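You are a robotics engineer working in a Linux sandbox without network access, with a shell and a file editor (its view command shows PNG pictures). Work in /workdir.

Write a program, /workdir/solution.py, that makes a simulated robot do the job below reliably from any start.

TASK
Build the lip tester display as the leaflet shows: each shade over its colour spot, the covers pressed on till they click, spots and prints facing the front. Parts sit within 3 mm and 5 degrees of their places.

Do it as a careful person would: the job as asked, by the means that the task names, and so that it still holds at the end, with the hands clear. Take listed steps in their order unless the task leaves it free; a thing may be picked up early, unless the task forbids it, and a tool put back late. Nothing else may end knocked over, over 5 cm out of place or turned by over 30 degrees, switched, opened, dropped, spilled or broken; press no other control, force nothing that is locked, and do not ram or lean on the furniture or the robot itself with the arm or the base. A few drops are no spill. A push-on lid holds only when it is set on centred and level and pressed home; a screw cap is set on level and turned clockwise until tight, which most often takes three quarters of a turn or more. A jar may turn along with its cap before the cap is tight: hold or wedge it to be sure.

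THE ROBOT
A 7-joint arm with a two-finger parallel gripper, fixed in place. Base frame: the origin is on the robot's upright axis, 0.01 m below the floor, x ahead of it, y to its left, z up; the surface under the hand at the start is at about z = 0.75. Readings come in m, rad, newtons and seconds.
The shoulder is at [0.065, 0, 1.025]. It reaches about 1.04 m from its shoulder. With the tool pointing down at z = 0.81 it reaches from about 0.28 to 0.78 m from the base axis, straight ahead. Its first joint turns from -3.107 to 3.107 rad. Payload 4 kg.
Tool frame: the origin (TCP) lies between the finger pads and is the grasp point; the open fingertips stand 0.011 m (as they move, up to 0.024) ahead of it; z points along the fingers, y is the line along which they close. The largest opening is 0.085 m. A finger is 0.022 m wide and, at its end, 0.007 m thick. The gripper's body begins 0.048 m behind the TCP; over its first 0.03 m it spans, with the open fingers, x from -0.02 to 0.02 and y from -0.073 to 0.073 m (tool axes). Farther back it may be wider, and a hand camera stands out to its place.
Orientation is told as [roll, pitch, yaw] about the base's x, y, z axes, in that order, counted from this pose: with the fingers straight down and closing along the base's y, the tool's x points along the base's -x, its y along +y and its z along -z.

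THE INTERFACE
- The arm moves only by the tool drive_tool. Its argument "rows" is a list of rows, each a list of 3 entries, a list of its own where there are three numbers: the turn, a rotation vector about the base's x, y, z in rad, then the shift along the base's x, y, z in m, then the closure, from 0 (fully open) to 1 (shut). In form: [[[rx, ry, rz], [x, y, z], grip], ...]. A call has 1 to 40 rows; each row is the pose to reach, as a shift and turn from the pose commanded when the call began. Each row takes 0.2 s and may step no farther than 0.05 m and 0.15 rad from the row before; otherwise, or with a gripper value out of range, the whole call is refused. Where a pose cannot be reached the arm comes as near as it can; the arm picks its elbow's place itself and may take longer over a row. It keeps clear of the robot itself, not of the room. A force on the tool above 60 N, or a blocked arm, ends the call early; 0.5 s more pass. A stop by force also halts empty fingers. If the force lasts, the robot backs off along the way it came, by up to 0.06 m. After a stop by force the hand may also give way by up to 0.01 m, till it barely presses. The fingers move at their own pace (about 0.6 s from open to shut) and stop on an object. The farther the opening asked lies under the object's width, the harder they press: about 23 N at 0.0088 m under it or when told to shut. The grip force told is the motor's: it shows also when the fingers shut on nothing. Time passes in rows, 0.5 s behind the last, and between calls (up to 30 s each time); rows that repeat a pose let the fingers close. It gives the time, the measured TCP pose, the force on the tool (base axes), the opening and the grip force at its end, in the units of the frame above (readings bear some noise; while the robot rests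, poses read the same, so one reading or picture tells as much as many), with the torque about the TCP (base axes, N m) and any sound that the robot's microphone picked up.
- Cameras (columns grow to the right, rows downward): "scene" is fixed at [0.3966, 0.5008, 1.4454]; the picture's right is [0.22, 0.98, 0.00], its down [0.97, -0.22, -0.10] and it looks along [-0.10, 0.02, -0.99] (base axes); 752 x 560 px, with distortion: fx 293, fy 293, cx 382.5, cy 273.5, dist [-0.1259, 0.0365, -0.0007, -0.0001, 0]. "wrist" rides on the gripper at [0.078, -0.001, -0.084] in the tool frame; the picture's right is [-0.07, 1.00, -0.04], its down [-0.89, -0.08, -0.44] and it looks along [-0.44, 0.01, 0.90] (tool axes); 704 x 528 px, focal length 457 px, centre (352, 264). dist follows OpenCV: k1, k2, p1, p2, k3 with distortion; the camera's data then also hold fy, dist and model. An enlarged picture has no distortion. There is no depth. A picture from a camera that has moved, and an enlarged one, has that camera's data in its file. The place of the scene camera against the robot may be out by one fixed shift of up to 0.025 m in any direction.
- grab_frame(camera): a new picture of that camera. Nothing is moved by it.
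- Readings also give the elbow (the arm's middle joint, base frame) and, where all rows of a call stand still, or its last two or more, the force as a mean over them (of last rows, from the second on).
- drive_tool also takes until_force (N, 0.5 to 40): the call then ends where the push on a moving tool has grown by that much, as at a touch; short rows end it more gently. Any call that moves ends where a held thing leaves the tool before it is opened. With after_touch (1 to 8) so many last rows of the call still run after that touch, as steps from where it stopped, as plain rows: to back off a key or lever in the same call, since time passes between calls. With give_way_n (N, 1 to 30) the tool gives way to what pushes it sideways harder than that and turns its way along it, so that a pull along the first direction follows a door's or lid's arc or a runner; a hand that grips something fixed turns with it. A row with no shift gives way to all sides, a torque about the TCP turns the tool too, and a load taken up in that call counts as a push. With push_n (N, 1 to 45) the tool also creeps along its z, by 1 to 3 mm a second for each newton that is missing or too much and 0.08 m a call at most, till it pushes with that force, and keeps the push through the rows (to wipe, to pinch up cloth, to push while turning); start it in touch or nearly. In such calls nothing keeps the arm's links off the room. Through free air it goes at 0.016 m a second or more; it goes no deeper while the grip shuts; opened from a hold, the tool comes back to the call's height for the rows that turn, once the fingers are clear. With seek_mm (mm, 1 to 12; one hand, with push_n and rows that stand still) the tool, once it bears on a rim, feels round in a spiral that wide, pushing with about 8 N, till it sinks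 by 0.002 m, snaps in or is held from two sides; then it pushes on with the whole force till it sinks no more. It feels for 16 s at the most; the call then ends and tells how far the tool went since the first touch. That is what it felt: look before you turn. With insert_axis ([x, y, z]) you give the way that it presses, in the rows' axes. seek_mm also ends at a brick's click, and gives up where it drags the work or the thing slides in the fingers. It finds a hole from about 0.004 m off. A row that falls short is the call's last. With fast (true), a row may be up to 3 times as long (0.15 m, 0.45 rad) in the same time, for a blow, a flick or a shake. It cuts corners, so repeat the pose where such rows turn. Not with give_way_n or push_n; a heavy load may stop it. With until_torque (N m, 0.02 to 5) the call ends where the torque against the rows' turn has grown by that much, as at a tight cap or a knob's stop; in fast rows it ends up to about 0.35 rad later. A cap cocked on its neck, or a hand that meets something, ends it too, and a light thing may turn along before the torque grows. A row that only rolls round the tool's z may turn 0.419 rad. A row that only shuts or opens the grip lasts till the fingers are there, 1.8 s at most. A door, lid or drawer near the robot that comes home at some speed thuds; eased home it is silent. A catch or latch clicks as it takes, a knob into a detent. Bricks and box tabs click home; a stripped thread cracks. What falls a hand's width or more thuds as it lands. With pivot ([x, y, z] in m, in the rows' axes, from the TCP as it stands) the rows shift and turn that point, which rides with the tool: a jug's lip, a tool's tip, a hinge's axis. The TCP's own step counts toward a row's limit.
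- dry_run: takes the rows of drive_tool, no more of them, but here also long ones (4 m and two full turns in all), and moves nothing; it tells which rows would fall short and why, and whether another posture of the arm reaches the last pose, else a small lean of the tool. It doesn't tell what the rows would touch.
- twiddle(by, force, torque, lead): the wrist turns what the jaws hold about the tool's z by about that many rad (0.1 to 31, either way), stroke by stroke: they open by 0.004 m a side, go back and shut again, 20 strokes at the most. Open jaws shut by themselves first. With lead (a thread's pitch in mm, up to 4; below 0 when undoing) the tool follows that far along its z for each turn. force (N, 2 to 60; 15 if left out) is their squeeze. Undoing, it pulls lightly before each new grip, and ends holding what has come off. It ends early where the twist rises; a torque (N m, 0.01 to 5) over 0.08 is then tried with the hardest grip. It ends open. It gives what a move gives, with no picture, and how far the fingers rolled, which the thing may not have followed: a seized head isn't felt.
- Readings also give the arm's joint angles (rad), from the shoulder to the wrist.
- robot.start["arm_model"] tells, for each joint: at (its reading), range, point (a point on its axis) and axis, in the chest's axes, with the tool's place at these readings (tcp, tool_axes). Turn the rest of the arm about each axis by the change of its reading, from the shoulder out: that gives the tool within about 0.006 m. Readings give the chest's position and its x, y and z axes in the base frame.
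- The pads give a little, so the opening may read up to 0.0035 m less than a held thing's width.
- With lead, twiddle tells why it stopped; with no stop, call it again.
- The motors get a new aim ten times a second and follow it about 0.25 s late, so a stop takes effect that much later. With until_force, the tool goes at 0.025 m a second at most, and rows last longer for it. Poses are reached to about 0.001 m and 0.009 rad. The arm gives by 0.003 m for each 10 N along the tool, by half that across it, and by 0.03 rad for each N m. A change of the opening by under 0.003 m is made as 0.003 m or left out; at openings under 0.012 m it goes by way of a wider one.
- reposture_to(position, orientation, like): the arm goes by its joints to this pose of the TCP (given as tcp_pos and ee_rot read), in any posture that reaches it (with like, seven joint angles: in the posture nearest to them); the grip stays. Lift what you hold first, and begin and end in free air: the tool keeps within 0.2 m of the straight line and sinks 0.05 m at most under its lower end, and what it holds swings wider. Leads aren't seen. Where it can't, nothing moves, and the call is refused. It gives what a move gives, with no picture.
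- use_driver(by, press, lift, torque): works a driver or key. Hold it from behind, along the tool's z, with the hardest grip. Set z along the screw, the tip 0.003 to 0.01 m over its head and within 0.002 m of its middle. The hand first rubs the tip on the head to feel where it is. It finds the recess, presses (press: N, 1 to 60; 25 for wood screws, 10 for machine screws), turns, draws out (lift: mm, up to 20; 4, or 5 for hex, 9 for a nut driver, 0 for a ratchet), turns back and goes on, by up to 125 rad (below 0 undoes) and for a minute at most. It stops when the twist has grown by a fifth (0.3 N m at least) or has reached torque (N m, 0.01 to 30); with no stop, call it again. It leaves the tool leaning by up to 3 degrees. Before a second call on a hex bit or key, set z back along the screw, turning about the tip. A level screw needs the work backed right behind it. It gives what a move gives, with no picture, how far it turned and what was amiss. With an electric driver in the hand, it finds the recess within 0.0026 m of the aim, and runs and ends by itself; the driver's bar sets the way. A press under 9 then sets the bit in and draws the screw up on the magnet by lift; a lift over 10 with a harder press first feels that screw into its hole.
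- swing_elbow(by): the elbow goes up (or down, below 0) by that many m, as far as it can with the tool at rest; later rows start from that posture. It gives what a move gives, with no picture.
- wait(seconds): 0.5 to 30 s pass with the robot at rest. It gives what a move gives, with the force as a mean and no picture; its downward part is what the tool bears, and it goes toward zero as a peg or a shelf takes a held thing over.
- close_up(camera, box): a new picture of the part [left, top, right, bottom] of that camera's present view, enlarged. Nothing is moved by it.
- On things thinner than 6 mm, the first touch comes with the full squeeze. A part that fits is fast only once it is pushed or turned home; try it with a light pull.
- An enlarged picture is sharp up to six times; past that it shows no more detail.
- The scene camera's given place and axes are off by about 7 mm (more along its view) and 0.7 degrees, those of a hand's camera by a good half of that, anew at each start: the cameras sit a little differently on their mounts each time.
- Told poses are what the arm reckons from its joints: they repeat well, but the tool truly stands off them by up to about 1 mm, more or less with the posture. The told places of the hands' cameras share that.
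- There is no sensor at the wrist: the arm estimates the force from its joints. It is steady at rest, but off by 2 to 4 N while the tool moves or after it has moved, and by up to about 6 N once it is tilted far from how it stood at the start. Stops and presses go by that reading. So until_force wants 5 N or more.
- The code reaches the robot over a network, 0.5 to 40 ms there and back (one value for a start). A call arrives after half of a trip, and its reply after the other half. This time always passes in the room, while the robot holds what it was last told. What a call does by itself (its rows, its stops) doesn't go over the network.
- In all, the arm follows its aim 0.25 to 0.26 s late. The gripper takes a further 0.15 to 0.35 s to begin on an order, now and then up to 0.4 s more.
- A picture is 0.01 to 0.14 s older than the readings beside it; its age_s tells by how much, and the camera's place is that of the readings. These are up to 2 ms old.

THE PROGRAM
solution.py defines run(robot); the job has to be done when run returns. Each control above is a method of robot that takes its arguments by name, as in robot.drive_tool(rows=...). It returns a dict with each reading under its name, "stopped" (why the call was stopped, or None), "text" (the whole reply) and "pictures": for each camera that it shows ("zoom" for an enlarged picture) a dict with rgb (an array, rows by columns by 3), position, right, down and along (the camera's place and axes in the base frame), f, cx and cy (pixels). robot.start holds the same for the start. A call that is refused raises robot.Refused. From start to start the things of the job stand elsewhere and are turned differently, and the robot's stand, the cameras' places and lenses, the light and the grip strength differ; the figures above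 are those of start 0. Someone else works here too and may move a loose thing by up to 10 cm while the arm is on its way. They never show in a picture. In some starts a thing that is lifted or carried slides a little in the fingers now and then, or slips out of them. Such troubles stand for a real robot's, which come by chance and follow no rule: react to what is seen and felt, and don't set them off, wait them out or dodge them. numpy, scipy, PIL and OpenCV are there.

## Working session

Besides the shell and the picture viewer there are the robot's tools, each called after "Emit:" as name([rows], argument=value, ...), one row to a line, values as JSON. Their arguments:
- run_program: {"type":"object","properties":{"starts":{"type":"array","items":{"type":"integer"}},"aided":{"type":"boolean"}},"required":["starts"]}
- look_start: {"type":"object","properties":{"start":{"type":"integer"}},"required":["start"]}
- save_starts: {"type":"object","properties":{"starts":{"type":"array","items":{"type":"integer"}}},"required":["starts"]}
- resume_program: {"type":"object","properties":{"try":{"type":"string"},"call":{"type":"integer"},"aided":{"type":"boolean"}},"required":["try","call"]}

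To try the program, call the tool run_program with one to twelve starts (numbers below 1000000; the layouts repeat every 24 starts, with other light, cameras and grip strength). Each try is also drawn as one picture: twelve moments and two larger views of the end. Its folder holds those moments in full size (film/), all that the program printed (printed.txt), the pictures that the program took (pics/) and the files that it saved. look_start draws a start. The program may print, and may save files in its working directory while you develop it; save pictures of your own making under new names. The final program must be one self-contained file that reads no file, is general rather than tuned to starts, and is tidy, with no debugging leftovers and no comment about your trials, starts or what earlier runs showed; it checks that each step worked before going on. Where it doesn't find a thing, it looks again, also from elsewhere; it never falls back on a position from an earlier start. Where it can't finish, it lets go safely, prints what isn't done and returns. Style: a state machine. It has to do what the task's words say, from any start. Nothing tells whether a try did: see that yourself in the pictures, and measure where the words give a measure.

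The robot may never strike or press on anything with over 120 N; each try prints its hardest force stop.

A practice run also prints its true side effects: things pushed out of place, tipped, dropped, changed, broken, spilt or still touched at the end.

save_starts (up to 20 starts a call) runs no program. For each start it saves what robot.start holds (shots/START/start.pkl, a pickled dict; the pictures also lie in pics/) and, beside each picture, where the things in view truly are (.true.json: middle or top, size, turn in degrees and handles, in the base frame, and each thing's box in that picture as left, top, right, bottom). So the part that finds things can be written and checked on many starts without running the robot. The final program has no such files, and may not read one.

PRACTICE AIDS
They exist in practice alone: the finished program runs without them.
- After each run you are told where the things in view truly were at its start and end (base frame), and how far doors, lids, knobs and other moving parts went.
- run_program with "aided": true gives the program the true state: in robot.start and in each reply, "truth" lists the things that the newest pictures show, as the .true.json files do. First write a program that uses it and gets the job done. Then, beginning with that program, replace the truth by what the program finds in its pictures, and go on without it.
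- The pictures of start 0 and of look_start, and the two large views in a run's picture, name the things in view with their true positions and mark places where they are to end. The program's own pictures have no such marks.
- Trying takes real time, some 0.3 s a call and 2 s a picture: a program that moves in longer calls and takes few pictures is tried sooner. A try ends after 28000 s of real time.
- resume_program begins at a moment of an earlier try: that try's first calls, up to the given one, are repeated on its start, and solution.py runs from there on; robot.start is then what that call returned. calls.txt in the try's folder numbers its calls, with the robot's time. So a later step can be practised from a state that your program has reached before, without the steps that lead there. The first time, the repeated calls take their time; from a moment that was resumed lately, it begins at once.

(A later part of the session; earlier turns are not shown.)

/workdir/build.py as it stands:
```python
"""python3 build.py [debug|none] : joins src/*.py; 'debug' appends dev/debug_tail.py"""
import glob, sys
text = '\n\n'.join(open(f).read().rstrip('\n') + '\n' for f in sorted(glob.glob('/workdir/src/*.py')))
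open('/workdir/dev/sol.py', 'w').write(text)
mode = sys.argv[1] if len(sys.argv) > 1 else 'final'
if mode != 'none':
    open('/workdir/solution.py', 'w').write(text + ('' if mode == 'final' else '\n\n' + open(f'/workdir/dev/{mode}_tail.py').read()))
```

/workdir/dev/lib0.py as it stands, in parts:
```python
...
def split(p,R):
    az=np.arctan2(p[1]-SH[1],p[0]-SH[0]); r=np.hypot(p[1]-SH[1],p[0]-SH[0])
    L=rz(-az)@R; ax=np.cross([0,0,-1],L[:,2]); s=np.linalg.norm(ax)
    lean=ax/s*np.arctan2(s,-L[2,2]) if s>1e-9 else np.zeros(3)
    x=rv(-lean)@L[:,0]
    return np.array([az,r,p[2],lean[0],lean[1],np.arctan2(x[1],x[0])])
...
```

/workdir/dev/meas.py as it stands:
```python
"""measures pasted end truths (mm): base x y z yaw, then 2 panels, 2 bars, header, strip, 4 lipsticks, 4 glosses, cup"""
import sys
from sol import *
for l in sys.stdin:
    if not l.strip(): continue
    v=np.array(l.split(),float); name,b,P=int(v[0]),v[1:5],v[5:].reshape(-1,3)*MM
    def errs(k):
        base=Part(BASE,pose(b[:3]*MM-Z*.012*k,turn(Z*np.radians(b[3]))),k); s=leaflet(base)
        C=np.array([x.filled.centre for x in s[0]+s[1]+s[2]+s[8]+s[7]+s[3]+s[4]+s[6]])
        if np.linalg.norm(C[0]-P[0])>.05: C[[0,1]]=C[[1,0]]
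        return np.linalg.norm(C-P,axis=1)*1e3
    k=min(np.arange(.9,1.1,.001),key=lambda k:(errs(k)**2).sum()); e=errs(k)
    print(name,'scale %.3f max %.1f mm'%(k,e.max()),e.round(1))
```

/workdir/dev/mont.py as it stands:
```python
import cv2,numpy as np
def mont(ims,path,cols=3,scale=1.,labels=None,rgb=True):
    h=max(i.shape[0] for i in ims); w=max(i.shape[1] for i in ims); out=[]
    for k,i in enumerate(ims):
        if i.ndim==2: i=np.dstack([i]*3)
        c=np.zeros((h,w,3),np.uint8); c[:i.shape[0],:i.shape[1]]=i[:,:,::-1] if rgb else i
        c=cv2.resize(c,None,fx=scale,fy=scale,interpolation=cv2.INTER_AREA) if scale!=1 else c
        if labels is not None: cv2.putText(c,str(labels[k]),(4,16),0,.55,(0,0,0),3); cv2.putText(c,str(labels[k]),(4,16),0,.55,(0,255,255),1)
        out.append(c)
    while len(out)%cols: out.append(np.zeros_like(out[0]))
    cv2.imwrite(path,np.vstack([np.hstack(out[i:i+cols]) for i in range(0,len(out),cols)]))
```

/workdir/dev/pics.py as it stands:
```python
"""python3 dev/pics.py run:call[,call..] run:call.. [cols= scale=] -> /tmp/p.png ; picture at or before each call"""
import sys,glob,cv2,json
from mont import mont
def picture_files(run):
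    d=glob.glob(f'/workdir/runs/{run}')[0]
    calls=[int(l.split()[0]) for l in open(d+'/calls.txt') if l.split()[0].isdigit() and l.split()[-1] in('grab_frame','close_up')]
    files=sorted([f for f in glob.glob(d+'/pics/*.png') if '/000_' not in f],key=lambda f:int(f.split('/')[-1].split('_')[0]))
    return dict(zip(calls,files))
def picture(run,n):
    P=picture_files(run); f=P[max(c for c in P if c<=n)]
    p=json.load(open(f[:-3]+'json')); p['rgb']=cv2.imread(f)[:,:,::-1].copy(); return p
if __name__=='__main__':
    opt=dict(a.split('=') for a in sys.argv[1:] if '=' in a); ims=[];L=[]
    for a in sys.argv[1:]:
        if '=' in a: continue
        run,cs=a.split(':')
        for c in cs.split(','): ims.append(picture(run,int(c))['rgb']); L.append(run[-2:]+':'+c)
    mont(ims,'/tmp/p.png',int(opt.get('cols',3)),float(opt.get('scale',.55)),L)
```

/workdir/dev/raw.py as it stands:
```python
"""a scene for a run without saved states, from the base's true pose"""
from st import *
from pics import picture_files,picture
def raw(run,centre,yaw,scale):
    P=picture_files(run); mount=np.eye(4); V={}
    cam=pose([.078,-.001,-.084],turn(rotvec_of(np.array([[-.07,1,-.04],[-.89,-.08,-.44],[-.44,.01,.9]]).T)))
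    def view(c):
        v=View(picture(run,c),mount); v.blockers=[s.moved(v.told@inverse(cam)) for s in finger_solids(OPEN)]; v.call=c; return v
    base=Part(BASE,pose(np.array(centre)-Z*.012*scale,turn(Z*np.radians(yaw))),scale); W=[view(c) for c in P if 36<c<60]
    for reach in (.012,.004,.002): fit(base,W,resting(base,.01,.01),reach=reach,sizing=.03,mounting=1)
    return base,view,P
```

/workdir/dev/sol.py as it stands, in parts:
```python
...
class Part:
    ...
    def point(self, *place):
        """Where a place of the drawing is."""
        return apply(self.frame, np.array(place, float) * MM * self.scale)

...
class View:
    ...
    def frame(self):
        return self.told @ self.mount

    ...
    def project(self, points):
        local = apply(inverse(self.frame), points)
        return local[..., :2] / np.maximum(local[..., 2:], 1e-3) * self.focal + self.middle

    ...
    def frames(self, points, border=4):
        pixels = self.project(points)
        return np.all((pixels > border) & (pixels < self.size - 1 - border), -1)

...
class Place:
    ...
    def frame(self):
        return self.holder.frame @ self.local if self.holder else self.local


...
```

View /tmp/p.png

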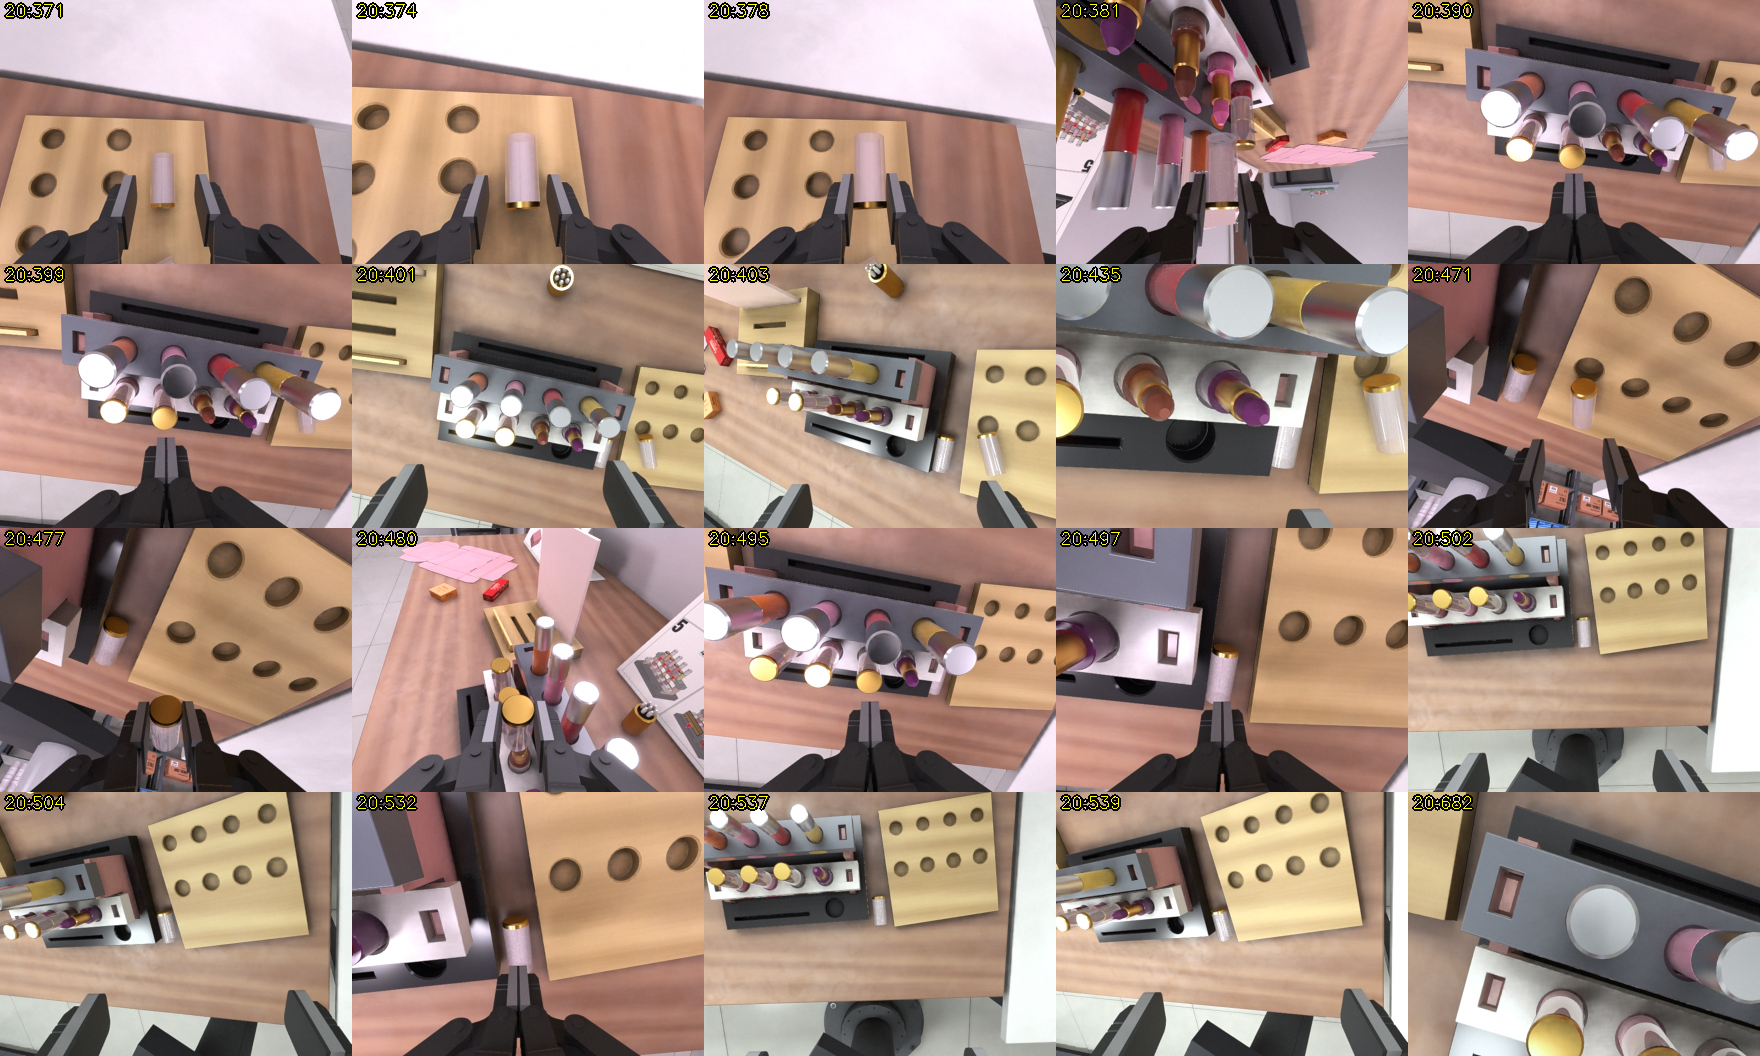

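```bash
cd /workdir/dev && python3 - <<'EOF'
from pics import *
P=picture_files('053_start320')
calls=[l.split() for l in open('/workdir/runs/053_start320/calls.txt') if l.split()[0].isdigit()]
T={int(c[0]):float(c[1]) for c in calls}
print([(c,int(T[c]),P[c].split('/')[-1][4]) for c in P if c<345 and (c<70 or c>165)])
EOF
sed -n '495,502p;530,537p' ../runs/053_start320/calls.txt; cat st.py; cat ../src/40_scene.py
```

```text
[(1, 0, 'w'), (4, 7, 'w'), (6, 9, 'w'), (8, 12, 'w'), (10, 14, 'w'), (12, 16, 'w'), (14, 18, 'w'), (16, 21, 'w'), (18, 23, 'w'), (20, 26, 'w'), (22, 28, 'w'), (24, 31, 'w'), (26, 34, 'w'), (28, 36, 'w'), (30, 38, 'w'), (32, 40, 'w'), (34, 43, 'w'), (36, 45, 'w'), (38, 55, 'z'), (40, 58, 'z'), (42, 60, 'z'), (44, 62, 'z'), (46, 74, 'z'), (48, 76, 'z'), (50, 96, 'z'), (52, 98, 'z'), (54, 101, 'z'), (56, 105, 'z'), (58, 107, 'z'), (60, 111, 'z'), (62, 113, 'z'), (64, 116, 'z'), (66, 118, 'z'), (68, 123, 'z'), (166, 284, 'w'), (172, 293, 'w'), (174, 300, 'w'), (177, 303, 'w'), (180, 307, 'w'), (183, 320, 'w'), (189, 329, 'w'), (191, 336, 'w'), (194, 340, 'w'), (198, 352, 'w'), (204, 361, 'w'), (206, 367, 'w'), (209, 370, 'w'), (213, 381, 'w'), (219, 390, 'w'), (221, 401, 'w'), (224, 404, 'w'), (228, 411, 'w'), (234, 420, 'w'), (236, 423, 'w'), (239, 427, 'w'), (243, 433, 'w'), (249, 443, 'w'), (251, 446, 'w'), (254, 450, 'w'), (258, 456, 'w'), (264, 465, 'w'), (266, 468, 'w'), (269, 472, 'w'), (273, 478, 'w'), (279, 487, 'w'), (281, 490, 'w'), (284, 494, 'w'), (287, 497, 'w'), (289, 501, 'w'), (295, 511, 'w'), (297, 514, 'w'), (300, 518, 'w'), (303, 521, 'w'), (305, 525, 'w'), (311, 535, 'w'), (313, 538, 'w'), (316, 542, 'w'), (319, 545, 'w'), (321, 549, 'w'), (327, 559, 'w'), (329, 562, 'w'), (332, 565, 'w'), (335, 568, 'w'), (337, 572, 'w'), (343, 581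, 'w')]
495 842.9 s grab_frame
496 852.3 s drive_tool
497 852.3 s grab_frame
498 857.0 s drive_tool
499 860.9 s drive_tool
500 862.3 s drive_tool
501 864.8 s drive_tool
502 864.8 s close_up
530 927.5 s close_up
531 937.2 s drive_tool
532 937.2 s grab_frame
533 942.0 s drive_tool
534 945.9 s drive_tool
535 947.2 s drive_tool
536 950.1 s drive_tool
537 950.2 s close_up
"""load a saved state of a run as an offline Job"""
import sys,glob,pickle,time
from sol import *
import sol
np.set_printoptions(precision=3,suppress=True,linewidth=200)
KINDS={k.name:k for k in vars(sol).values() if isinstance(k,Kind)}
def load(run,call):
    S=pickle.load(open(glob.glob(f'/workdir/runs/{run}')[0]+'/states.pkl','rb'))
    return job_from(S[max(c for c in S if c<=call)])
def job_from(s):
    P=[Part(KINDS[n],f,s['scale']) for n,f,c,h in s['parts']]
    for p,(n,f,c,h) in zip(P,s['parts']): p.colour=c; p.known=True; p.holder=None if h is None else P[h]
    sc=Scene(P[0]); sc.parts=P; sc.floor=s['floor']; sc.clutter=[Solid(*c) for c in s['clutter']]; sc.vacant=s['vacant']
    j=Job.__new__(Job); j.scene=sc; j.steps=leaflet(sc.base); j.tries=Counter(); j.homes={P[i]:f for i,f in s['homes'].items()}; j.parking=False
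    for seat,i in zip(j.seats,s['seats']): seat.part=None if i is None else P[i]
    j.tool=s['tool']
    return j
def draw(sc,path='/tmp/p.png',extra=(),s=900):
    im=np.full((s,s,3),255,np.uint8); c=sc.base.centre[:2]
    px=lambda p:np.round(((p[:,:2]-c)[:,::-1])*s/0.9+s/2).astype(int)
    for so,col in [(x,(0,0,0)) for x in sc.solids()]+[(x,(0,0,255)) for x in sc.clutter]+[(x,(255,0,0)) for x in extra]:
        p=so.surface(0.008 if so.radius<.2 else .03); cv2.polylines(im,[cv2.convexHull(px(p))],True,col,1)
    cv2.circle(im,tuple(px(SHOULDER[None])[0]),6,(0,150,0),-1); cv2.line(im,tuple(px(SHOULDER[None])[0]),(s//2,s//2),(0,200,0),1); cv2.imwrite(path,im)
def views_of(run,calls,state_call=10**6,gap=OPEN):
    from pics import picture_files,picture
    import json
    d=glob.glob(f'/workdir/runs/{run}')[0]; S=pickle.load(open(d+'/states.pkl','rb')); mount=S[min(S)]['mount']
    k=min(S); P=picture_files(run); last=max(c for c in P if c<=k)
    cam=inverse(S[k]['tool'])@View(picture(run,last),mount).told; out=[]
    for c in sorted(P):
        if c in calls:
            v=View(picture(run,c),mount); v.blockers=[s.moved(v.told@inverse(cam)) for s in finger_solids(gap)]; v.call=c; out.append(v)
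    return out
def first(run):
    S=pickle.load(open(glob.glob(f'/workdir/runs/{run}')[0]+'/states.pkl','rb')); return job_from(S[min(S)])
def over(v,parts,solids=(),size=110):
    im=v.rgb.copy(); c=v.project(parts[0].centre); r=max(size/2,np.ptp(v.project(parts[0].skin()),axis=0).max()*.7); k=160/r
    im=cv2.warpAffine(im,np.array([[k,0,160-k*c[0]],[0,k,160-k*c[1]]]),(320,320))
    for p in parts:
        for _,pts,_ in visible_edges(p,[v],solids):
            for q in (v.project(apply(p.frame,pts*p.scale))-c)*k+160: cv2.circle(im,tuple(int(x) for x in q),1,(0,255,0),-1)
    return im
# ---------------------------------------------------------------- colours

def tint(rgb):
    """A colour without its brightness."""
    rgb = np.asarray(rgb, float) + 4
    return rgb / rgb.sum(-1, keepdims=True)


def pair_shades(spots, tubes):
    """For each spot the index of the tube with its shade, and how clearly (about 1) the least clear two differ."""
    spots, tubes = (np.c_[tint(rgb), 0.12 * np.log(np.sum(rgb, axis=1) + 12)] for rgb in (spots, tubes))
    order = linear_sum_assignment(((spots[:, None] - tubes) ** 2).sum(2))[1]
    steps = [a - b for a, b in itertools.combinations(np.stack([spots, tubes[order]], 1), 2)]
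    return order, min((spot @ tube / (spot @ spot) for spot, tube in steps), default=1.0)


def side_colour(part, views, solids, low, high):
    """The colour of a round part's side between two heights of its drawing, or None where no view shows it."""
    samples = []
    for view in views:
        eye = apply(inverse(part.frame), view.eye)
        if np.hypot(eye[0], eye[1]) > 0.3 * abs(eye[2]):
            points = np.array([part.point(*level(heading(eye) + side) * part.kind.tubes[0][0] + Z * z)
                               for side in (-0.6, -0.3, 0.3, 0.6) for z in np.linspace(low, high, 6)])
            samples.extend(view.colours(points)[view.sees(points, solids)])
    return np.median(samples, axis=0) if len(samples) > 8 else None


def face_colours(part, views, solids, places, normal):
    """The colours at places of a flat face in the view that shows them best, or None."""
    points, normal = np.array([part.point(*place) for place in places]), part.frame[:3, :3] @ normal
    for view in sorted(views, key=lambda v: -unit(v.eye - points.mean(0)) @ normal):
        if unit(view.eye - points.mean(0)) @ normal > 0.22 and view.sees(points, solids).all():
            return view.colours(points)
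    return None


def spot_colours(bar, views, solids):
    """The colours of the spots on the bar's front: none if it is plain, None if it is not seen."""
    places = [(x + dx, -19, z) for x in POCKETS + (-80, -40, 40, 80) for dx in (-4, 0, 4) for z in (8, 9, 10)]
    colours = face_colours(bar, views, solids, places, -Y)
    if colours is None:
        return None
    colours = np.median(colours.reshape(8, 9, 3), axis=1)
    contrast = np.linalg.norm(tint(colours[:4]) - np.median(tint(colours[4:]), axis=0), axis=1)
    return list(colours[:4]) if np.median(contrast) > 0.09 else []


def whiteness(bar, solids):
    """How far its bright top and wide pockets speak for a bar being the lipstick bar."""
    wide, narrow = (fit(Part(kind, bar.frame, bar.scale), bar.views, resting(bar, 0.001), solids, 0.002).match
                    for kind in BARS)
    points = np.array([bar.point(x, y, 18) for x in (-80, -40, 0, 40, 80) for y in (-12, 12)])
    shades = [shade for view in bar.views for shade in view.colours(points)[view.sees(points, solids)].mean(1)]
    return wide - narrow + (0.3 * np.log(np.percentile(shades, 30) / 150) if shades else 0)


def turned_over(part, axis):
    """A copy of the part, turned half round about one of its own axes through its middle."""
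    return part.at(turned(part.frame, part.frame[:3, :3] @ axis * np.pi, part.centre))


def streakiness(cup, views, solids):
    """How streaky the pictures are where the cup's wands would stick out."""
    steps = [np.zeros(1)]
    for view in views:
        across = level(heading(apply(inverse(cup.frame), view.eye)) + QUARTER)
        for z in (57, 59, 61):
            points = np.array([cup.point(*across * x + Z * z) for x in range(-10, 11)])
            seen = view.sees(points, solids + cup.solids()[:1])
            steps.append(np.abs(np.diff(np.log(view.colours(points).sum(1) + 30)))[seen[1:] & seen[:-1]])
    return np.concatenate(steps).mean()


def printed_poses(card, views, solids):
    """The card's poses with lettering high on this face: none if it is plain, None if it is not seen."""
    width, thickness, height = card.kind.solids[0].half / MM * 2
    heights = np.linspace(max(25, height * 0.6), height * 0.88, 8)
    places = [(x, -thickness / 2, z) for x in np.linspace(-0.3, 0.3, 30) * width for z in heights]
    found = []
    for trial in [card] + [turned_over(card, Y)] * (not card.upright):
        colours = face_colours(trial, views, solids, places, -Y)
        if colours is None:
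            return None
        shades = np.log(colours.sum(1) + 30).reshape(-1, len(heights))
        if np.abs(np.diff(shades, axis=0)).mean(0).max() > 0.085:
            found.append(trial.frame)
    return found


# ---------------------------------------------------------------- fitting parts as they rest

def ranked(parts):
    return sorted(parts, key=lambda part: -part.match)


def best_of(parts):
    return ranked(parts)[0]


def fit_propped(part, views, solids):
    """A fitted copy of a part that lies, maybe with one end up on something."""
    views = [view for view in views if view.frames(part.centre)]
    sizes = np.ptp(part.kind.skin, axis=0)
    if part.kind.tubes:
        tilts = [np.cross(Z, part.axis) * rise + Z * yaw for rise in (0, -0.33, 0.33) for yaw in (0, -0.25, 0.25)]
    else:
        tilts = [0 * Z] + [np.cross(Z, axis) * rise / size for axis, size in zip(part.frame[:3, :3].T, sizes)
                           for rise in (-0.048, -0.032, -0.016, 0.016, 0.032, 0.048)
                           if abs(axis[2]) < 0.7 and abs(rise) < 0.6 * size]
    ways, reach = resting(part, 0.004, 0.005, 0.2), 0.006 if part.kind.tubes else 0.012
    return best_of(fit(part.at(turned(part.frame, tilt, part.centre)), views, ways, solids, reach) for tilt in tilts)


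def fit_lying(part, views, solids):
    """A fitted copy of a lying part. Shape or colour tells its top from its foot."""
    ways, height = resting(part, 0.003, 0.004, 0.1), part.kind.height / MM

    def support(trial):
        return (trial.match - 0.5) * edge_count(trial, views, solids)

    trials = [part] + [turned_over(part, X)] * (part.kind in (LIPSTICK, *BARS))
    trials = [fit_propped(trial, views, solids) for trial in trials]
    part = max(trials, key=support) if part.kind in BARS else best_of(trials)
    if part.match < 0.3:
        return part
    if part.kind in (COVER, GLOSS):
        fit(part, views, ways, solids)
        foot, top = (side_colour(part, views, solids, z, z + 2) for z in (1, height - 3))
        if foot is not None and top is not None and (tint(top).min() < tint(foot).min()) != (part.kind is COVER):
            part = turned_over(part, X)
    elif part.kind is CUP:
        fit(part, views, ways, solids)
        other = part.at(part.seat(0, 0, 50) @ pose(axes=turn(X * np.pi)))
        part = max(part, other, key=lambda cup: streakiness(cup, views, solids))
    fit(part, views, ways, solids, 0.003)
    if part.roll:
        part.match = min(part.match, end_agreement(part, views, solids) + 0.2)
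    return part


def tipped(part, axis, moves):
    """Copies of a part tipped over the edges of its foot at both ends of an axis, so far that it moves this much."""
    half = np.linalg.norm(part.kind.solids[0].half * axis)
    for side, move in itertools.product((-1, 1), moves):
        rotvec = part.frame[:3, :3] @ np.cross(Z, axis) * side * move / max(2 * half, part.kind.height)
        yield part.at(turned(part.frame, rotvec, part.point(*axis * side * half / MM)))


def fit_standing(part, views, solids, slack):
    """A fitted copy of a standing part. A card may lean in its slot."""
    trials, ways, height = [part.at(part.frame)], resting(part, slack), part.kind.height
    if part.kind in CARDS:
        trials += tipped(part, Y, (0.004, 0.008, 0.012) if part.kind is HEADER else (0.002,))
        ways = np.vstack([ways, np.r_[-height / 2 * part.frame[:3, 1], part.frame[:3, 0]] * 0.03])
    return best_of(fit(trial, views, ways, solids, slack) for trial in trials)


def fit_askew(part, views, solids):
    """A fitted copy of a standing part whose foot may have caught on a rim, or that leans in a wide pocket."""
    ways = resting(part, 0.003, 0.003, 0.004 / np.ptp(part.kind.skin))
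    axes = map(level, np.radians(np.arange(0, 180, 30 if part.kind.tubes else 90)))
    moves = (0.005, 0.01, 0.016, 0.024) + (0.033, 0.042) * bool(part.kind.tubes)
    part = best_of(fit(trial, views, ways, solids, 0.006) for axis in axes for trial in tipped(part, axis, moves))
    if part.kind is STRIP:
        part.match = min(part.match, end_agreement(part, views, solids) + 0.2)
    return part


# ---------------------------------------------------------------- other things on the table

def textured_points(views):
    """Points in space from features that two views share."""
    sift, matcher, points = cv2.SIFT_create(700), cv2.BFMatcher(), [np.zeros((0, 3))]
    features = [(view, *sift.detectAndCompute(cv2.cvtColor(view.rgb, cv2.COLOR_RGB2GRAY), None)) for view in views]
    for (a, keys_a, marks_a), (b, keys_b, marks_b) in itertools.combinations(features, 2):
        if min(len(keys_a), len(keys_b)) < 10 or not 0.08 < np.linalg.norm(a.eye - b.eye) < 0.4:
            continue
        pairs = [m for m, n in matcher.knnMatch(marks_a, marks_b, k=2) if m.distance < 0.8 * n.distance]
        if pairs:
            ray_a = a.rays(np.array([keys_a[m.queryIdx].pt for m in pairs]))
            ray_b = b.rays(np.array([keys_b[m.trainIdx].pt for m in pairs]))
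            normal, base = np.cross(ray_a, ray_b), b.eye - a.eye
            depth = (np.cross(base, ray_b) * normal).sum(1) / np.maximum((normal ** 2).sum(1), 1e-9)
            good = (np.abs(unit(normal) @ base) < 0.0012) & (depth > 0.1) & (depth < 0.8)
            points.append((a.eye + depth[:, None] * ray_a)[good])
    return np.unique(np.vstack(points).round(3), axis=0)


def heaps_in(views, known, floor):
    """Groups of textured points that stand over the table and are not on a known solid."""
    points = textured_points(views)
    keep = points[:, 2] > floor + 0.012
    for solid in known:
        keep &= solid.distance(points) > 0.015
    labels = fclusterdata(points[keep], 0.07, 'distance') if keep.sum() > 1 else []
    return [points[keep][labels == label] for label in np.unique(labels)]


def board_through(points, floor):
    """The leaning board that most of the points lie on, or None."""
    triples = points[np.random.default_rng(0).integers(len(points), size=(300, 3))]
    normals = unit(np.cross(triples[:, 1] - triples[:, 0], triples[:, 2] - triples[:, 0]))
    on = np.abs(normals @ points.T - (normals * triples[:, 0]).sum(1, keepdims=True)) < 0.004
    on &= np.abs(np.abs(normals[:, 2:]) - 0.5) < 0.2
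    points = points[on[on.sum(1).argmax()]]
    if len(points) < 15 or np.ptp(points[:, 2]) < 0.06:
        return None
    middle = points.mean(0)
    normal = np.linalg.svd(points - middle, full_matrices=False)[2][2]
    normal *= np.sign(normal[2])
    across = unit(np.cross(Z, normal))
    up = np.cross(normal, across)
    foot = middle + up * (floor - middle[2]) / up[2]
    along = (points - foot) @ across / MM
    return box((along.min() - 30, along.max() + 30), (-10, 420), (-60, 2)).moved(pose(foot, np.c_[across, up, normal]))


def carton_under(points, floor):
    """The low carton whose print the points are, or None."""
    top = np.median(points, axis=0)
    if len(points) < 8 or top[2] > floor + 0.06:
        return None
    return rod(28, (floor - top[2]) / MM, 0).moved(pose(top))


# ---------------------------------------------------------------- the table

STANDING, LYING, ROLLED, CROSSWISE = np.eye(3), turn(Y * QUARTER), turn(X * QUARTER), turn(Z * QUARTER)
FOUND = 0.5


def tumbles(kind):
    """The attitudes in which a kind of part is looked for when it does not stand as it should."""
    if kind.tubes:
        return [LYING]
    return {PANEL: [LYING, LYING.T, STANDING], HEADER: [STANDING]}.get(kind, [STANDING, ROLLED])


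def rests(part):
    """The attitudes, with x away from the arm, in which a part may be put on the table for a new grip."""
    if part.kind in (PANEL, *CARDS):
        return []
    return [STANDING, CROSSWISE if part.kind in (CUP, *BARS) else ROLLED]


class Place:
    """Where a part may be put: its pose on a holder, or on the table, and how deep it goes in."""

    def __init__(self, holder, frame, depth=None):
        self.holder, self.local, self.depth = holder, frame, depth or 0.0
        if holder:
            self.local = inverse(holder.frame) @ frame
            self.depth = depth or max(0.0, holder.kind.height * holder.scale - self.local[2, 3])

    @property
    def frame(self):
        return self.holder.frame @ self.local if self.holder else self.local


class Scene:
    """All that is known about the table."""

    def __init__(self, base):
        self.base, self.parts, self.clutter, self.missed = base, [base], [], {}
        self.vacant, self.origins = [], {}
        self.floor, self.scale = base.frame[2, 3], base.scale

    def all(self, kind):
        return [part for part in self.parts if part.kind is kind]

    @property
    def rack(self):
        return self.all(RACK)[0]

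    @property
    def leaflets(self):
        return [solid for solid in self.clutter if not solid.round]

    def lacks(self, kind):
        return len(self.all(kind)) < STOCK[kind]

    def add(self, part, holder=None):
        part.holder = holder
        self.parts.append(part)
        return part

    def group(self, part):
        """The part and all that it carries."""
        return [part] + [p for child in self.parts if child.holder is part for p in self.group(child)]

    def move(self, part, frame):
        change = frame @ inverse(part.frame)
        for member in self.group(part):
            member.frame = change @ member.frame

    def solids(self, but=()):
        return [solid for part in self.parts if part not in but for solid in part.solids()]

    def obstacles(self, but=()):
        table = Solid(pose(Z * (self.floor - 0.1)), (3, 3, 0.1))
        return [*self.solids(but), *self.clutter, *itertools.chain(*self.missed.values()), table]

    def holder_of(self, part):
        """The base, rack or tray that a part stands on, or None."""
        return next((holder for holder in self.parts if holder.kind in (BASE, RACK, TRAY)
                     and holder.solids()[0].distance(np.r_[part.centre[:2], holder.centre[2]]) < 0), None)

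    def forget(self, part):
        self.parts = [other for other in self.parts if other not in self.group(part)]

    def miss(self, part):
        """Forgets a part that is not seen any more. The arm keeps clear of its place till it turns up."""
        self.missed[part.kind] = part.solids()
        self.forget(part)

    def lift(self, part):
        """Notes that a part has left its place, and gives that place."""
        if not part.holder:
            self.vacant += [part.point(x, 0, 0) for x in (-60, 0, 60)] if part.kind in BARS else [part.centre]
        self.origins[part.kind], part.holder = Place(part.holder, part.frame), None
        return self.origins[part.kind]

    def stops(self, part):
        """Places where a part can be put down for a new grip."""
        feet = [(self.rack, (0, y, 5), yaw) for kind, y, yaw in RACK_SLOTS if kind is part.kind]
        feet += [(self.base, foot, 0.0) for kind, foot in BASE_SLOTS if kind is part.kind and not kind.tubes]
        slots = [Place(holder, holder.seat(*foot, yaw + half)) for holder, foot, yaw in feet for half in (0, np.pi)]
        spots = [Place(None, self.laid(part.kind, turn(Z * heading(spot - SHOULDER)) @ rest, spot, self.floor).frame)
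                 for spot in self.vacant for rest in rests(part)]
        others = [solid for other in self.parts if other is not part for solid in other.solids()] + self.clutter

        def free(place):
            skin = part.at(place.frame).skin()
            skin = skin[skin[:, 2] > self.floor + 0.035] if place.holder else skin
            return all(solid.distance(skin).min() > (0.002 if place.holder else 0.025) for solid in others)

        def remoteness(place):
            return np.hypot(np.linalg.norm(place.frame[:2, 3]) - 0.55, 0.1 * (heading(place.frame[:2, 3]) - 0.7))

        return [place for places in (slots, spots) for place in sorted(filter(free, places), key=remoteness)[:10]]

    def stands(self, part):
        """Places where a part that has tumbled can be turned: a panel flat on the base, a bar or the strip on end."""
        if part.upright or part.kind not in (PANEL, *BLOCKS):
            return []
        if part.kind is PANEL:
            face, spots = LYING if part.frame[2, 0] < 0 else LYING.T, [self.base.point(x, 0, 24) for x in (-22, 22)]
            return [Place(self.base, self.laid(PANEL, turn(Z * yaw) @ face, spot, spot[2]).frame)
                    for spot in spots for yaw in np.arange(12) * np.pi / 6]
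        feet = self.stops(part) if part.kind is STRIP else [
            Place(self.base, self.base.seat(0, 33, 24, yaw)) for yaw in np.arange(8) * np.pi / 4]
        ends = [self.laid(part.kind, end, np.zeros(2), 0).frame for end in (LYING, LYING.T)]
        return [Place(foot.holder, foot.frame @ end, foot.depth) for foot in feet for end in ends]

    def laid(self, kind, attitude, spot, height):
        """A part that rests in this attitude on a surface, with its middle over a spot."""
        part = Part(kind, pose(axes=attitude), self.scale)
        return part.at(pose(np.r_[spot[:2] - part.centre[:2], height - part.skin()[:, 2].min()], attitude))

    def places(self, kind, chart, count, attitude, height, by_colour=False):
        """The likeliest places of a kind of thing at a height (mm) over the table that no known part takes up."""
        yaws, solids = np.arange(0, 2 * np.pi, 2.5 * chart.cell / np.ptp(kind.skin, axis=0).max()), self.solids()
        if kind.tubes:
            yaws = [0.0] if attitude is STANDING else np.radians(np.arange(0, 360 if kind is LIPSTICK else 180, 12))
        model = self.laid(kind, attitude, np.zeros(2), self.floor + height * MM * self.scale)
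        places = chart.search(model, yaws, 2 * count + 100, by_colour)
        return itertools.islice((place for place in places if not self.taken(place, solids)), count)

    def fallen_back(self, kind):
        """A part of this kind where one was last taken, if any was."""
        return [Part(kind, self.origins[kind].frame, self.scale)] if kind in self.origins else []

    def standing(self, kind, chart, count):
        """Candidates for a thing that stands or is back where it was taken, fitted to the views, the best first."""
        heights = {COVER: (14, 0, 24), GLOSS: (5,), PANEL: (5,), HEADER: (5,), STRIP: (5,)}.get(kind, (0,))
        guesses = self.fallen_back(kind)
        guesses += [part for height in heights for part in self.places(kind, chart, count, STANDING, height)]
        solids = self.solids()
        return ranked(fit(part, chart.views, resting(part, 0.003), solids) for part in guesses)

    def tumbled(self, kind, chart):
        """Candidates for a part that lies or leans, fitted to the chart's views, the best first."""
        heights = (3, 12, 24, 62, 102) if kind.tubes else (0, 12, 24, 36, 48)
        solids, guesses = self.solids(), []
        for part in self.fallen_back(kind):
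            guesses.append(fit_askew(part, chart.views, solids))
            if kind is PANEL and self.origins[kind].depth:
                mouth = shifted(part.frame, Z * (self.origins[kind].depth - 0.005))
                guesses += tipped(part.at(mouth), X, np.arange(0.02, 0.07, 0.01))
        for options in itertools.product(tumbles(kind), heights, {False, bool(kind.tubes)}):
            places = list(self.places(kind, chart, 40 if kind.tubes else 4, *options))
            guesses += places[:3] + ranked(fit(part, chart.views, resting(part, 0.003, 0.004, 0.1), solids)
                                           for part in places[3:])[:2]

        def evidence(part):
            count = edge_count(part, chart.views, solids)
            return part.match * count / (count + 60)

        return sorted((fit_lying(part, chart.views, solids) for part in guesses), key=evidence, reverse=True)

    def taken(self, part, solids):
        """Whether the part would be sunk into the table, or the middle of what shows of it into a solid."""
        room = 0.6 * part.kind.solids[0].half.min()
        middle = part.point(0, 0, 32) if part.kind is STRIP and part.upright else part.centre
        return part.skin()[:, 2].min() < self.floor - 0.005 or any(
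            np.linalg.norm(s.centre - middle) < s.radius + room and s.distance(middle) < room for s in solids)

    def adopt(self, candidates, count):
        """Adds the best of the candidates that keep clear of each other, up to a count."""
        added = []
        for part in ranked(candidates):
            if len(added) < count and part.match > FOUND and not self.taken(part, self.solids()):
                added.append(self.add(part))
        return added
```

```bash
cd /workdir/dev && python3 pics.py 053_start320:8,10,12,18,20,22,44,50,281,284,297,313,329,332,335,345,348,351,360,369 cols=5 scale=0.5
```

```text
(no output)
```

View /tmp/p.png

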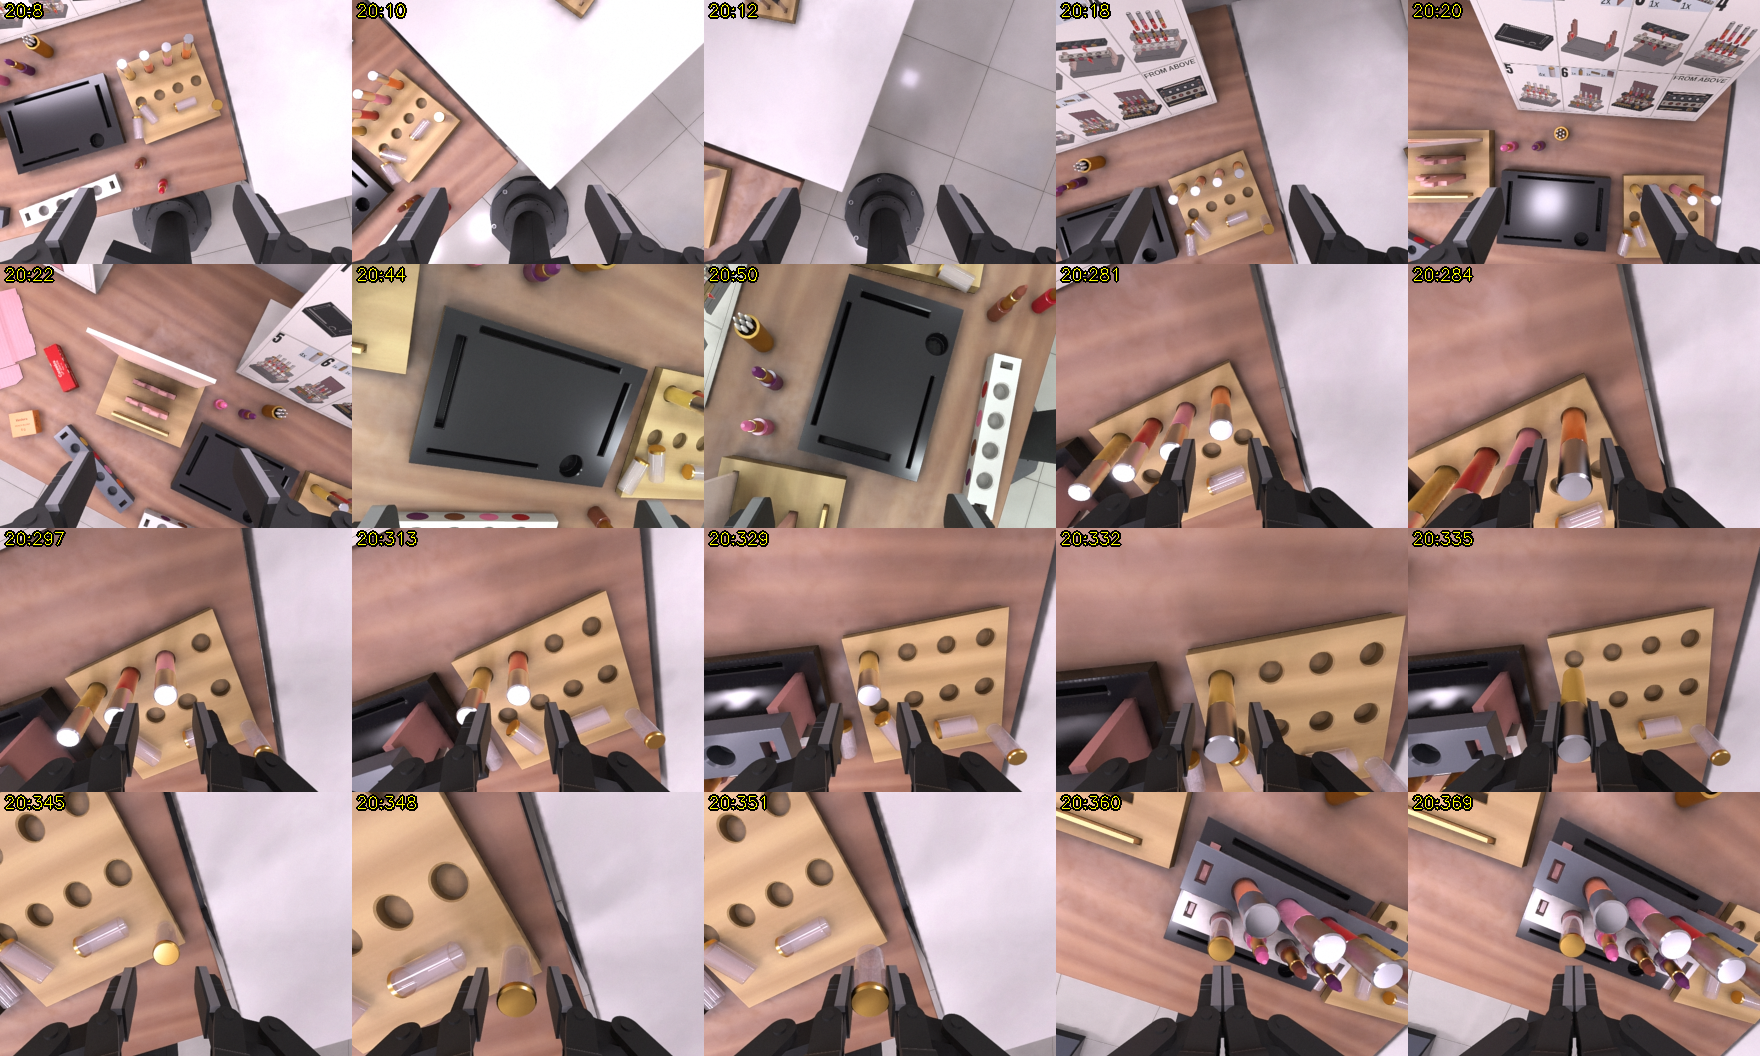

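```bash
cd /workdir/dev && cat > t47.py <<'EOF'
from raw import *
from mont import mont
run='053_start320'
base,view,P=raw(run,np.array([.423,.406,.753]),-54,1.076)
print(base.match,base.scale)
calls=[l.split() for l in open(glob.glob('/workdir/runs/'+run)[0]+'/calls.txt') if l.split()[0].isdigit()]
T={int(c[0]):float(c[1]) for c in calls}
spot=base.point(135,-65,15); ims=[];L=[]
for c in P:
    if c>330: break
    v=view(c)
    if not v.frames(spot): continue
    q=v.project(spot); r=np.linalg.norm(v.project(spot+0.06*base.frame[:3,0])-q); k=100/max(r,20)
    ims.append(cv2.warpAffine(v.rgb,np.array([[k,0,100-k*q[0]],[0,k,100-k*q[1]]]),(200,200))); L.append('%d %ds'%(c,T[c]))
print(len(ims)); mont(ims,'/tmp/p.png',9,1.0,L)
EOF
python3 t47.py
```

```text
0.8858044164037855 1.0787737967987514
51
```

View /tmp/p.png

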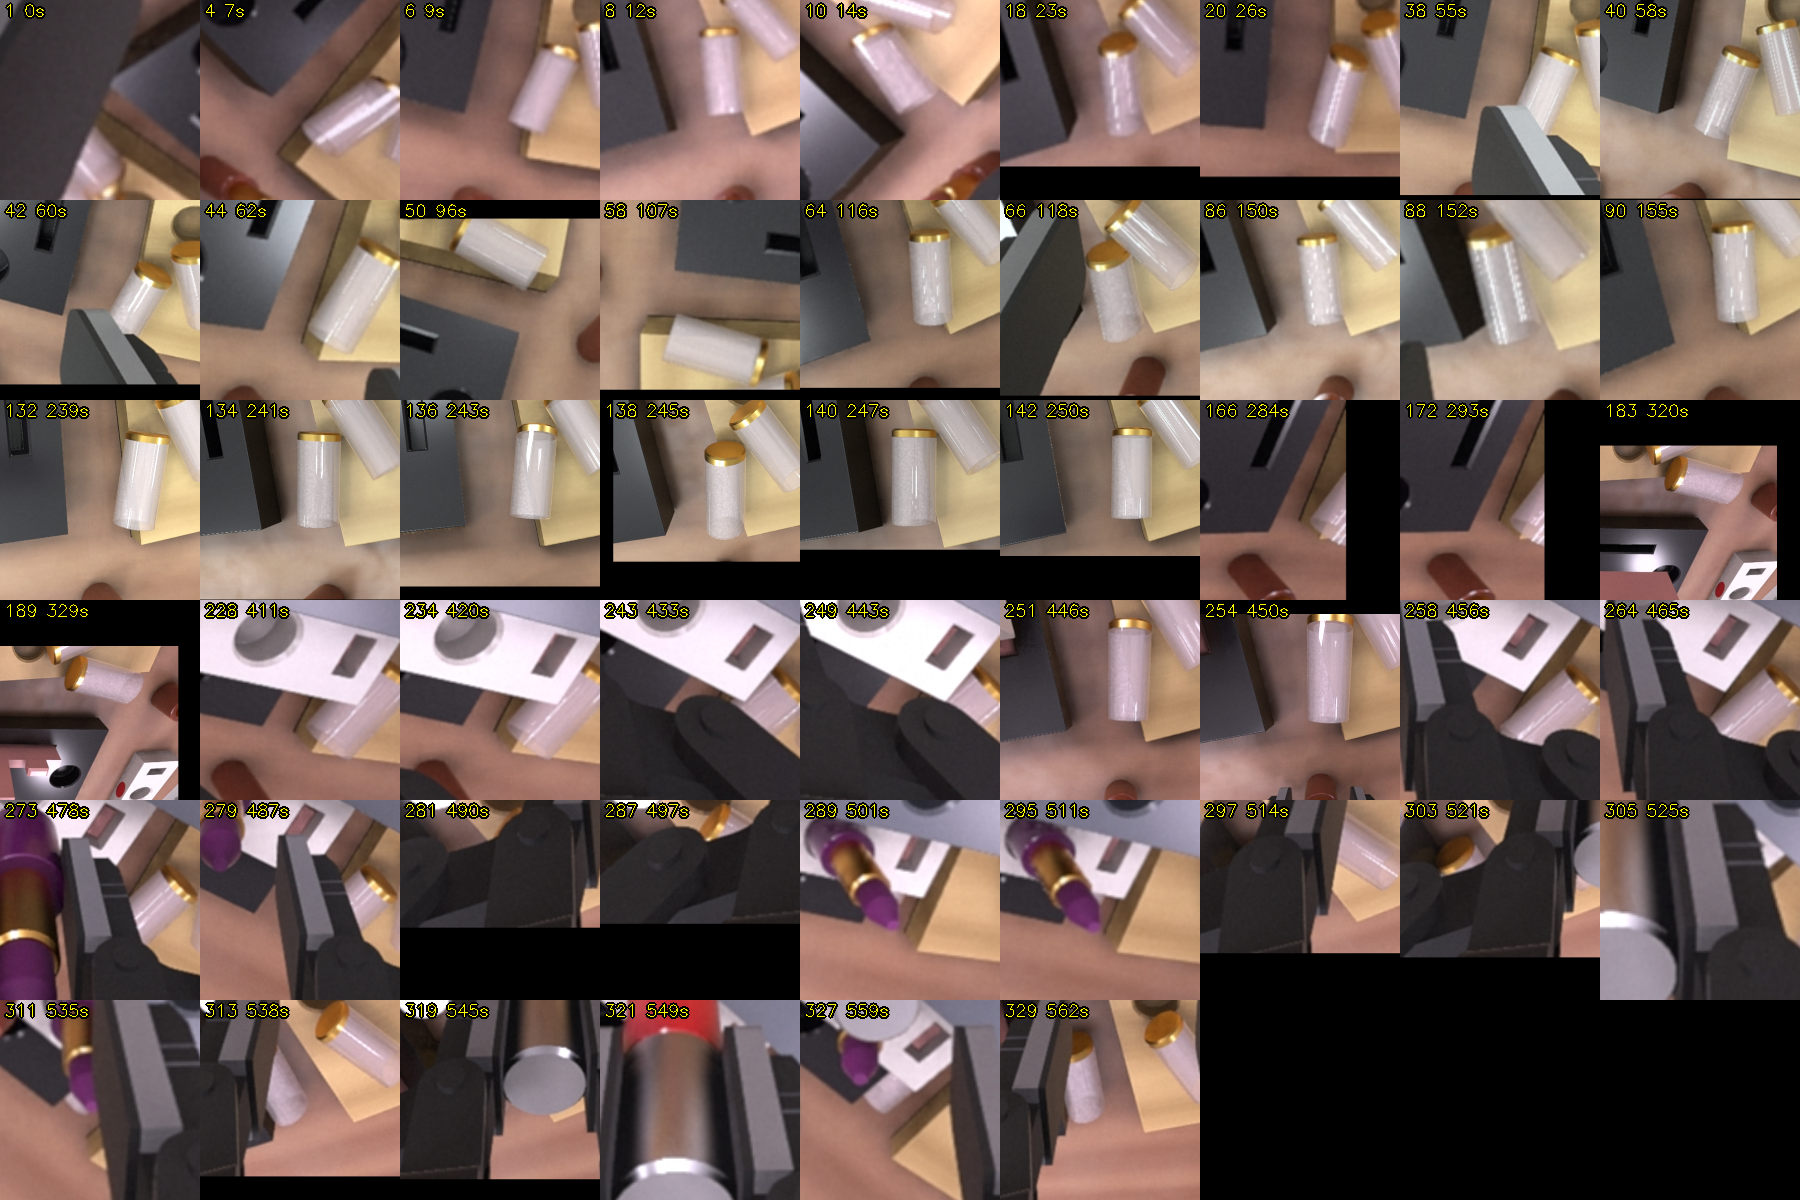

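```bash
cd /workdir && cp solution.py dev/solution_v11of12.py && cat >> dev/ends.txt <<'EOF'
321 378 554 762 33 294 512 801 451 614 801 386 544 802 361 581 842 342 609 857 377 482 777 336 512 831 370 533 831 402 555 831 436 576 831 311 550 878 344 571 878 378 592 878 411 614 878 458 542 789
322 380 425 754 49 305 356 797 440 509 797 392 416 798 355 448 841 326 472 857 401 350 770 350 367 829 378 400 829 407 433 829 435 465 829 312 399 880 341 433 880 369 465 880 398 496 880 469 437 783
323 326 475 754 -36 415 424 797 249 544 797 317 463 798 346 504 841 368 532 857 253 447 770 264 502 830 299 476 830 334 451 830 369 426 830 293 541 881 329 516 881 364 491 881 397 466 881 345 388 784
324 377 405 742 73 338 314 784 396 502 784 391 401 785 345 415 827 310 424 842 425 347 758 372 341 816 385 382 816 398 421 816 410 460 816 327 356 865 339 395 865 352 435 865 364 475 865 451 450 771
325 520 384 753 39 439 331 794 591 452 794 531 372 795 502 409 835 478 437 851 528 310 768 484 334 825 516 360 825 547 385 825 579 410 825 454 371 873 486 397 873 518 422 873 550 447 873 605 379 781
EOF
(cd dev; tail -5 ends.txt | python3 meas.py); python3 build.py debug
```

```text
321 scale 0.985 max 2.8 mm [0.7 0.8 2.4 1.  0.6 1.  2.7 2.2 2.8 2.3 2.2 1.8 1.3 1.8 0.7]
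322 scale 1.072 max 2.6 mm [1.1 1.4 1.6 1.  0.3 0.9 1.2 1.8 2.6 2.2 0.6 2.1 1.7 1.3 1.1]
323 scale 1.077 max 2.1 mm [0.6 0.7 1.2 1.6 1.5 0.8 2.1 1.4 1.7 2.1 0.9 1.  1.4 2.  0.5]
324 scale 1.043 max 1.8 mm [1.1 1.1 1.1 0.9 1.4 1.4 1.8 1.8 0.8 0.6 1.3 0.6 0.6 0.6 0.4]
325 scale 1.019 max 2.7 mm [1.  2.5 1.4 2.3 1.  0.5 1.9 2.3 1.6 2.  1.8 2.2 2.4 2.7 1.4]
```

Emit:
run_program(starts=[320], aided=true)

```text
start 320: the program ran to its end; ended at 1632 s after 891 calls; force stops 0; side effects: none; picture: runs/054_start320/film.png
truly, at the start (base frame, m): display base middle [0.423, 0.406, 0.753], turned -54.0 degrees; stepped side panel middle [0.354, 0.673, 0.793], turned -139.0 degrees; stepped side panel middle [0.322, 0.645, 0.793], turned -139.0 degrees; lipstick bar middle [0.263, 0.33, 0.749], turned 130.0 degrees; gloss bar middle [0.146, 0.573, 0.749], turned 103.0 degrees; header card middle [0.384, 0.699, 0.853], turned 131.0 degrees; price strip middle [0.292, 0.619, 0.766], turned -49.0 degrees; matt lipstick middle [0.368, 0.142, 0.776], turned -160.0 degrees; matt lipstick middle [0.47, 0.575, 0.776], turned 103.0 degrees; matt lipstick middle [0.4, 0.207, 0.776], turned 9.0 degrees; matt lipstick middle [0.513, 0.527, 0.776], turned 56.0 degrees; sealed lip gloss middle [0.669, 0.193, 0.789], turned -29.0 degrees; sealed lip gloss middle [0.639, 0.228, 0.789], turned 92.0 degrees; sealed lip gloss middle [0.61, 0.262, 0.789], turned 147.0 degrees; sealed lip gloss middle [0.58, 0.296, 0.789], turned -120.0 degrees; wand cup middle [0.569, 0.505, 0.774], turned -26.0 degrees
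truly, at the end (base frame, m): display base middle [0.423, 0.406, 0.753], turned -54.0 degrees; stepped side panel middle [0.493, 0.33, 0.796], turned -54.0 degrees; stepped side panel middle [0.371, 0.495, 0.796], turned -54.0 degrees; lipstick bar middle [0.411, 0.398, 0.797], turned -54.0 degrees; gloss bar middle [0.451, 0.427, 0.84], turned -54.0 degrees; header card middle [0.276, 0.593, 0.77], turned 125.0 degrees; price strip middle [0.345, 0.401, 0.769], turned -54.0 degrees; matt lipstick middle [0.373, 0.451, 0.829], turned -132.0 degrees; matt lipstick middle [0.398, 0.416, 0.829], turned 122.0 degrees; matt lipstick middle [0.424, 0.381, 0.829], turned 38.0 degrees; matt lipstick middle [0.45, 0.346, 0.829], turned 94.0 degrees; sealed lip gloss middle [0.413, 0.479, 0.88], turned 7.0 degrees; sealed lip gloss middle [0.438, 0.445, 0.88], turned 159.0 degrees; sealed lip gloss middle [0.464, 0.41, 0.88], turned -162.0 degrees; sealed lip gloss middle [0.489, 0.375, 0.88], turned -69.0 degrees; wand cup middle [0.415, 0.317, 0.782], turned -41.0 degrees
pick: the cover is not between the fingers
align: the cover has slid in the fingers
pick: the fingers met something on their way to the cover
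insert: the header card does not go into its place
insert: the header card does not go into its place
Not done: 1 x header card
```

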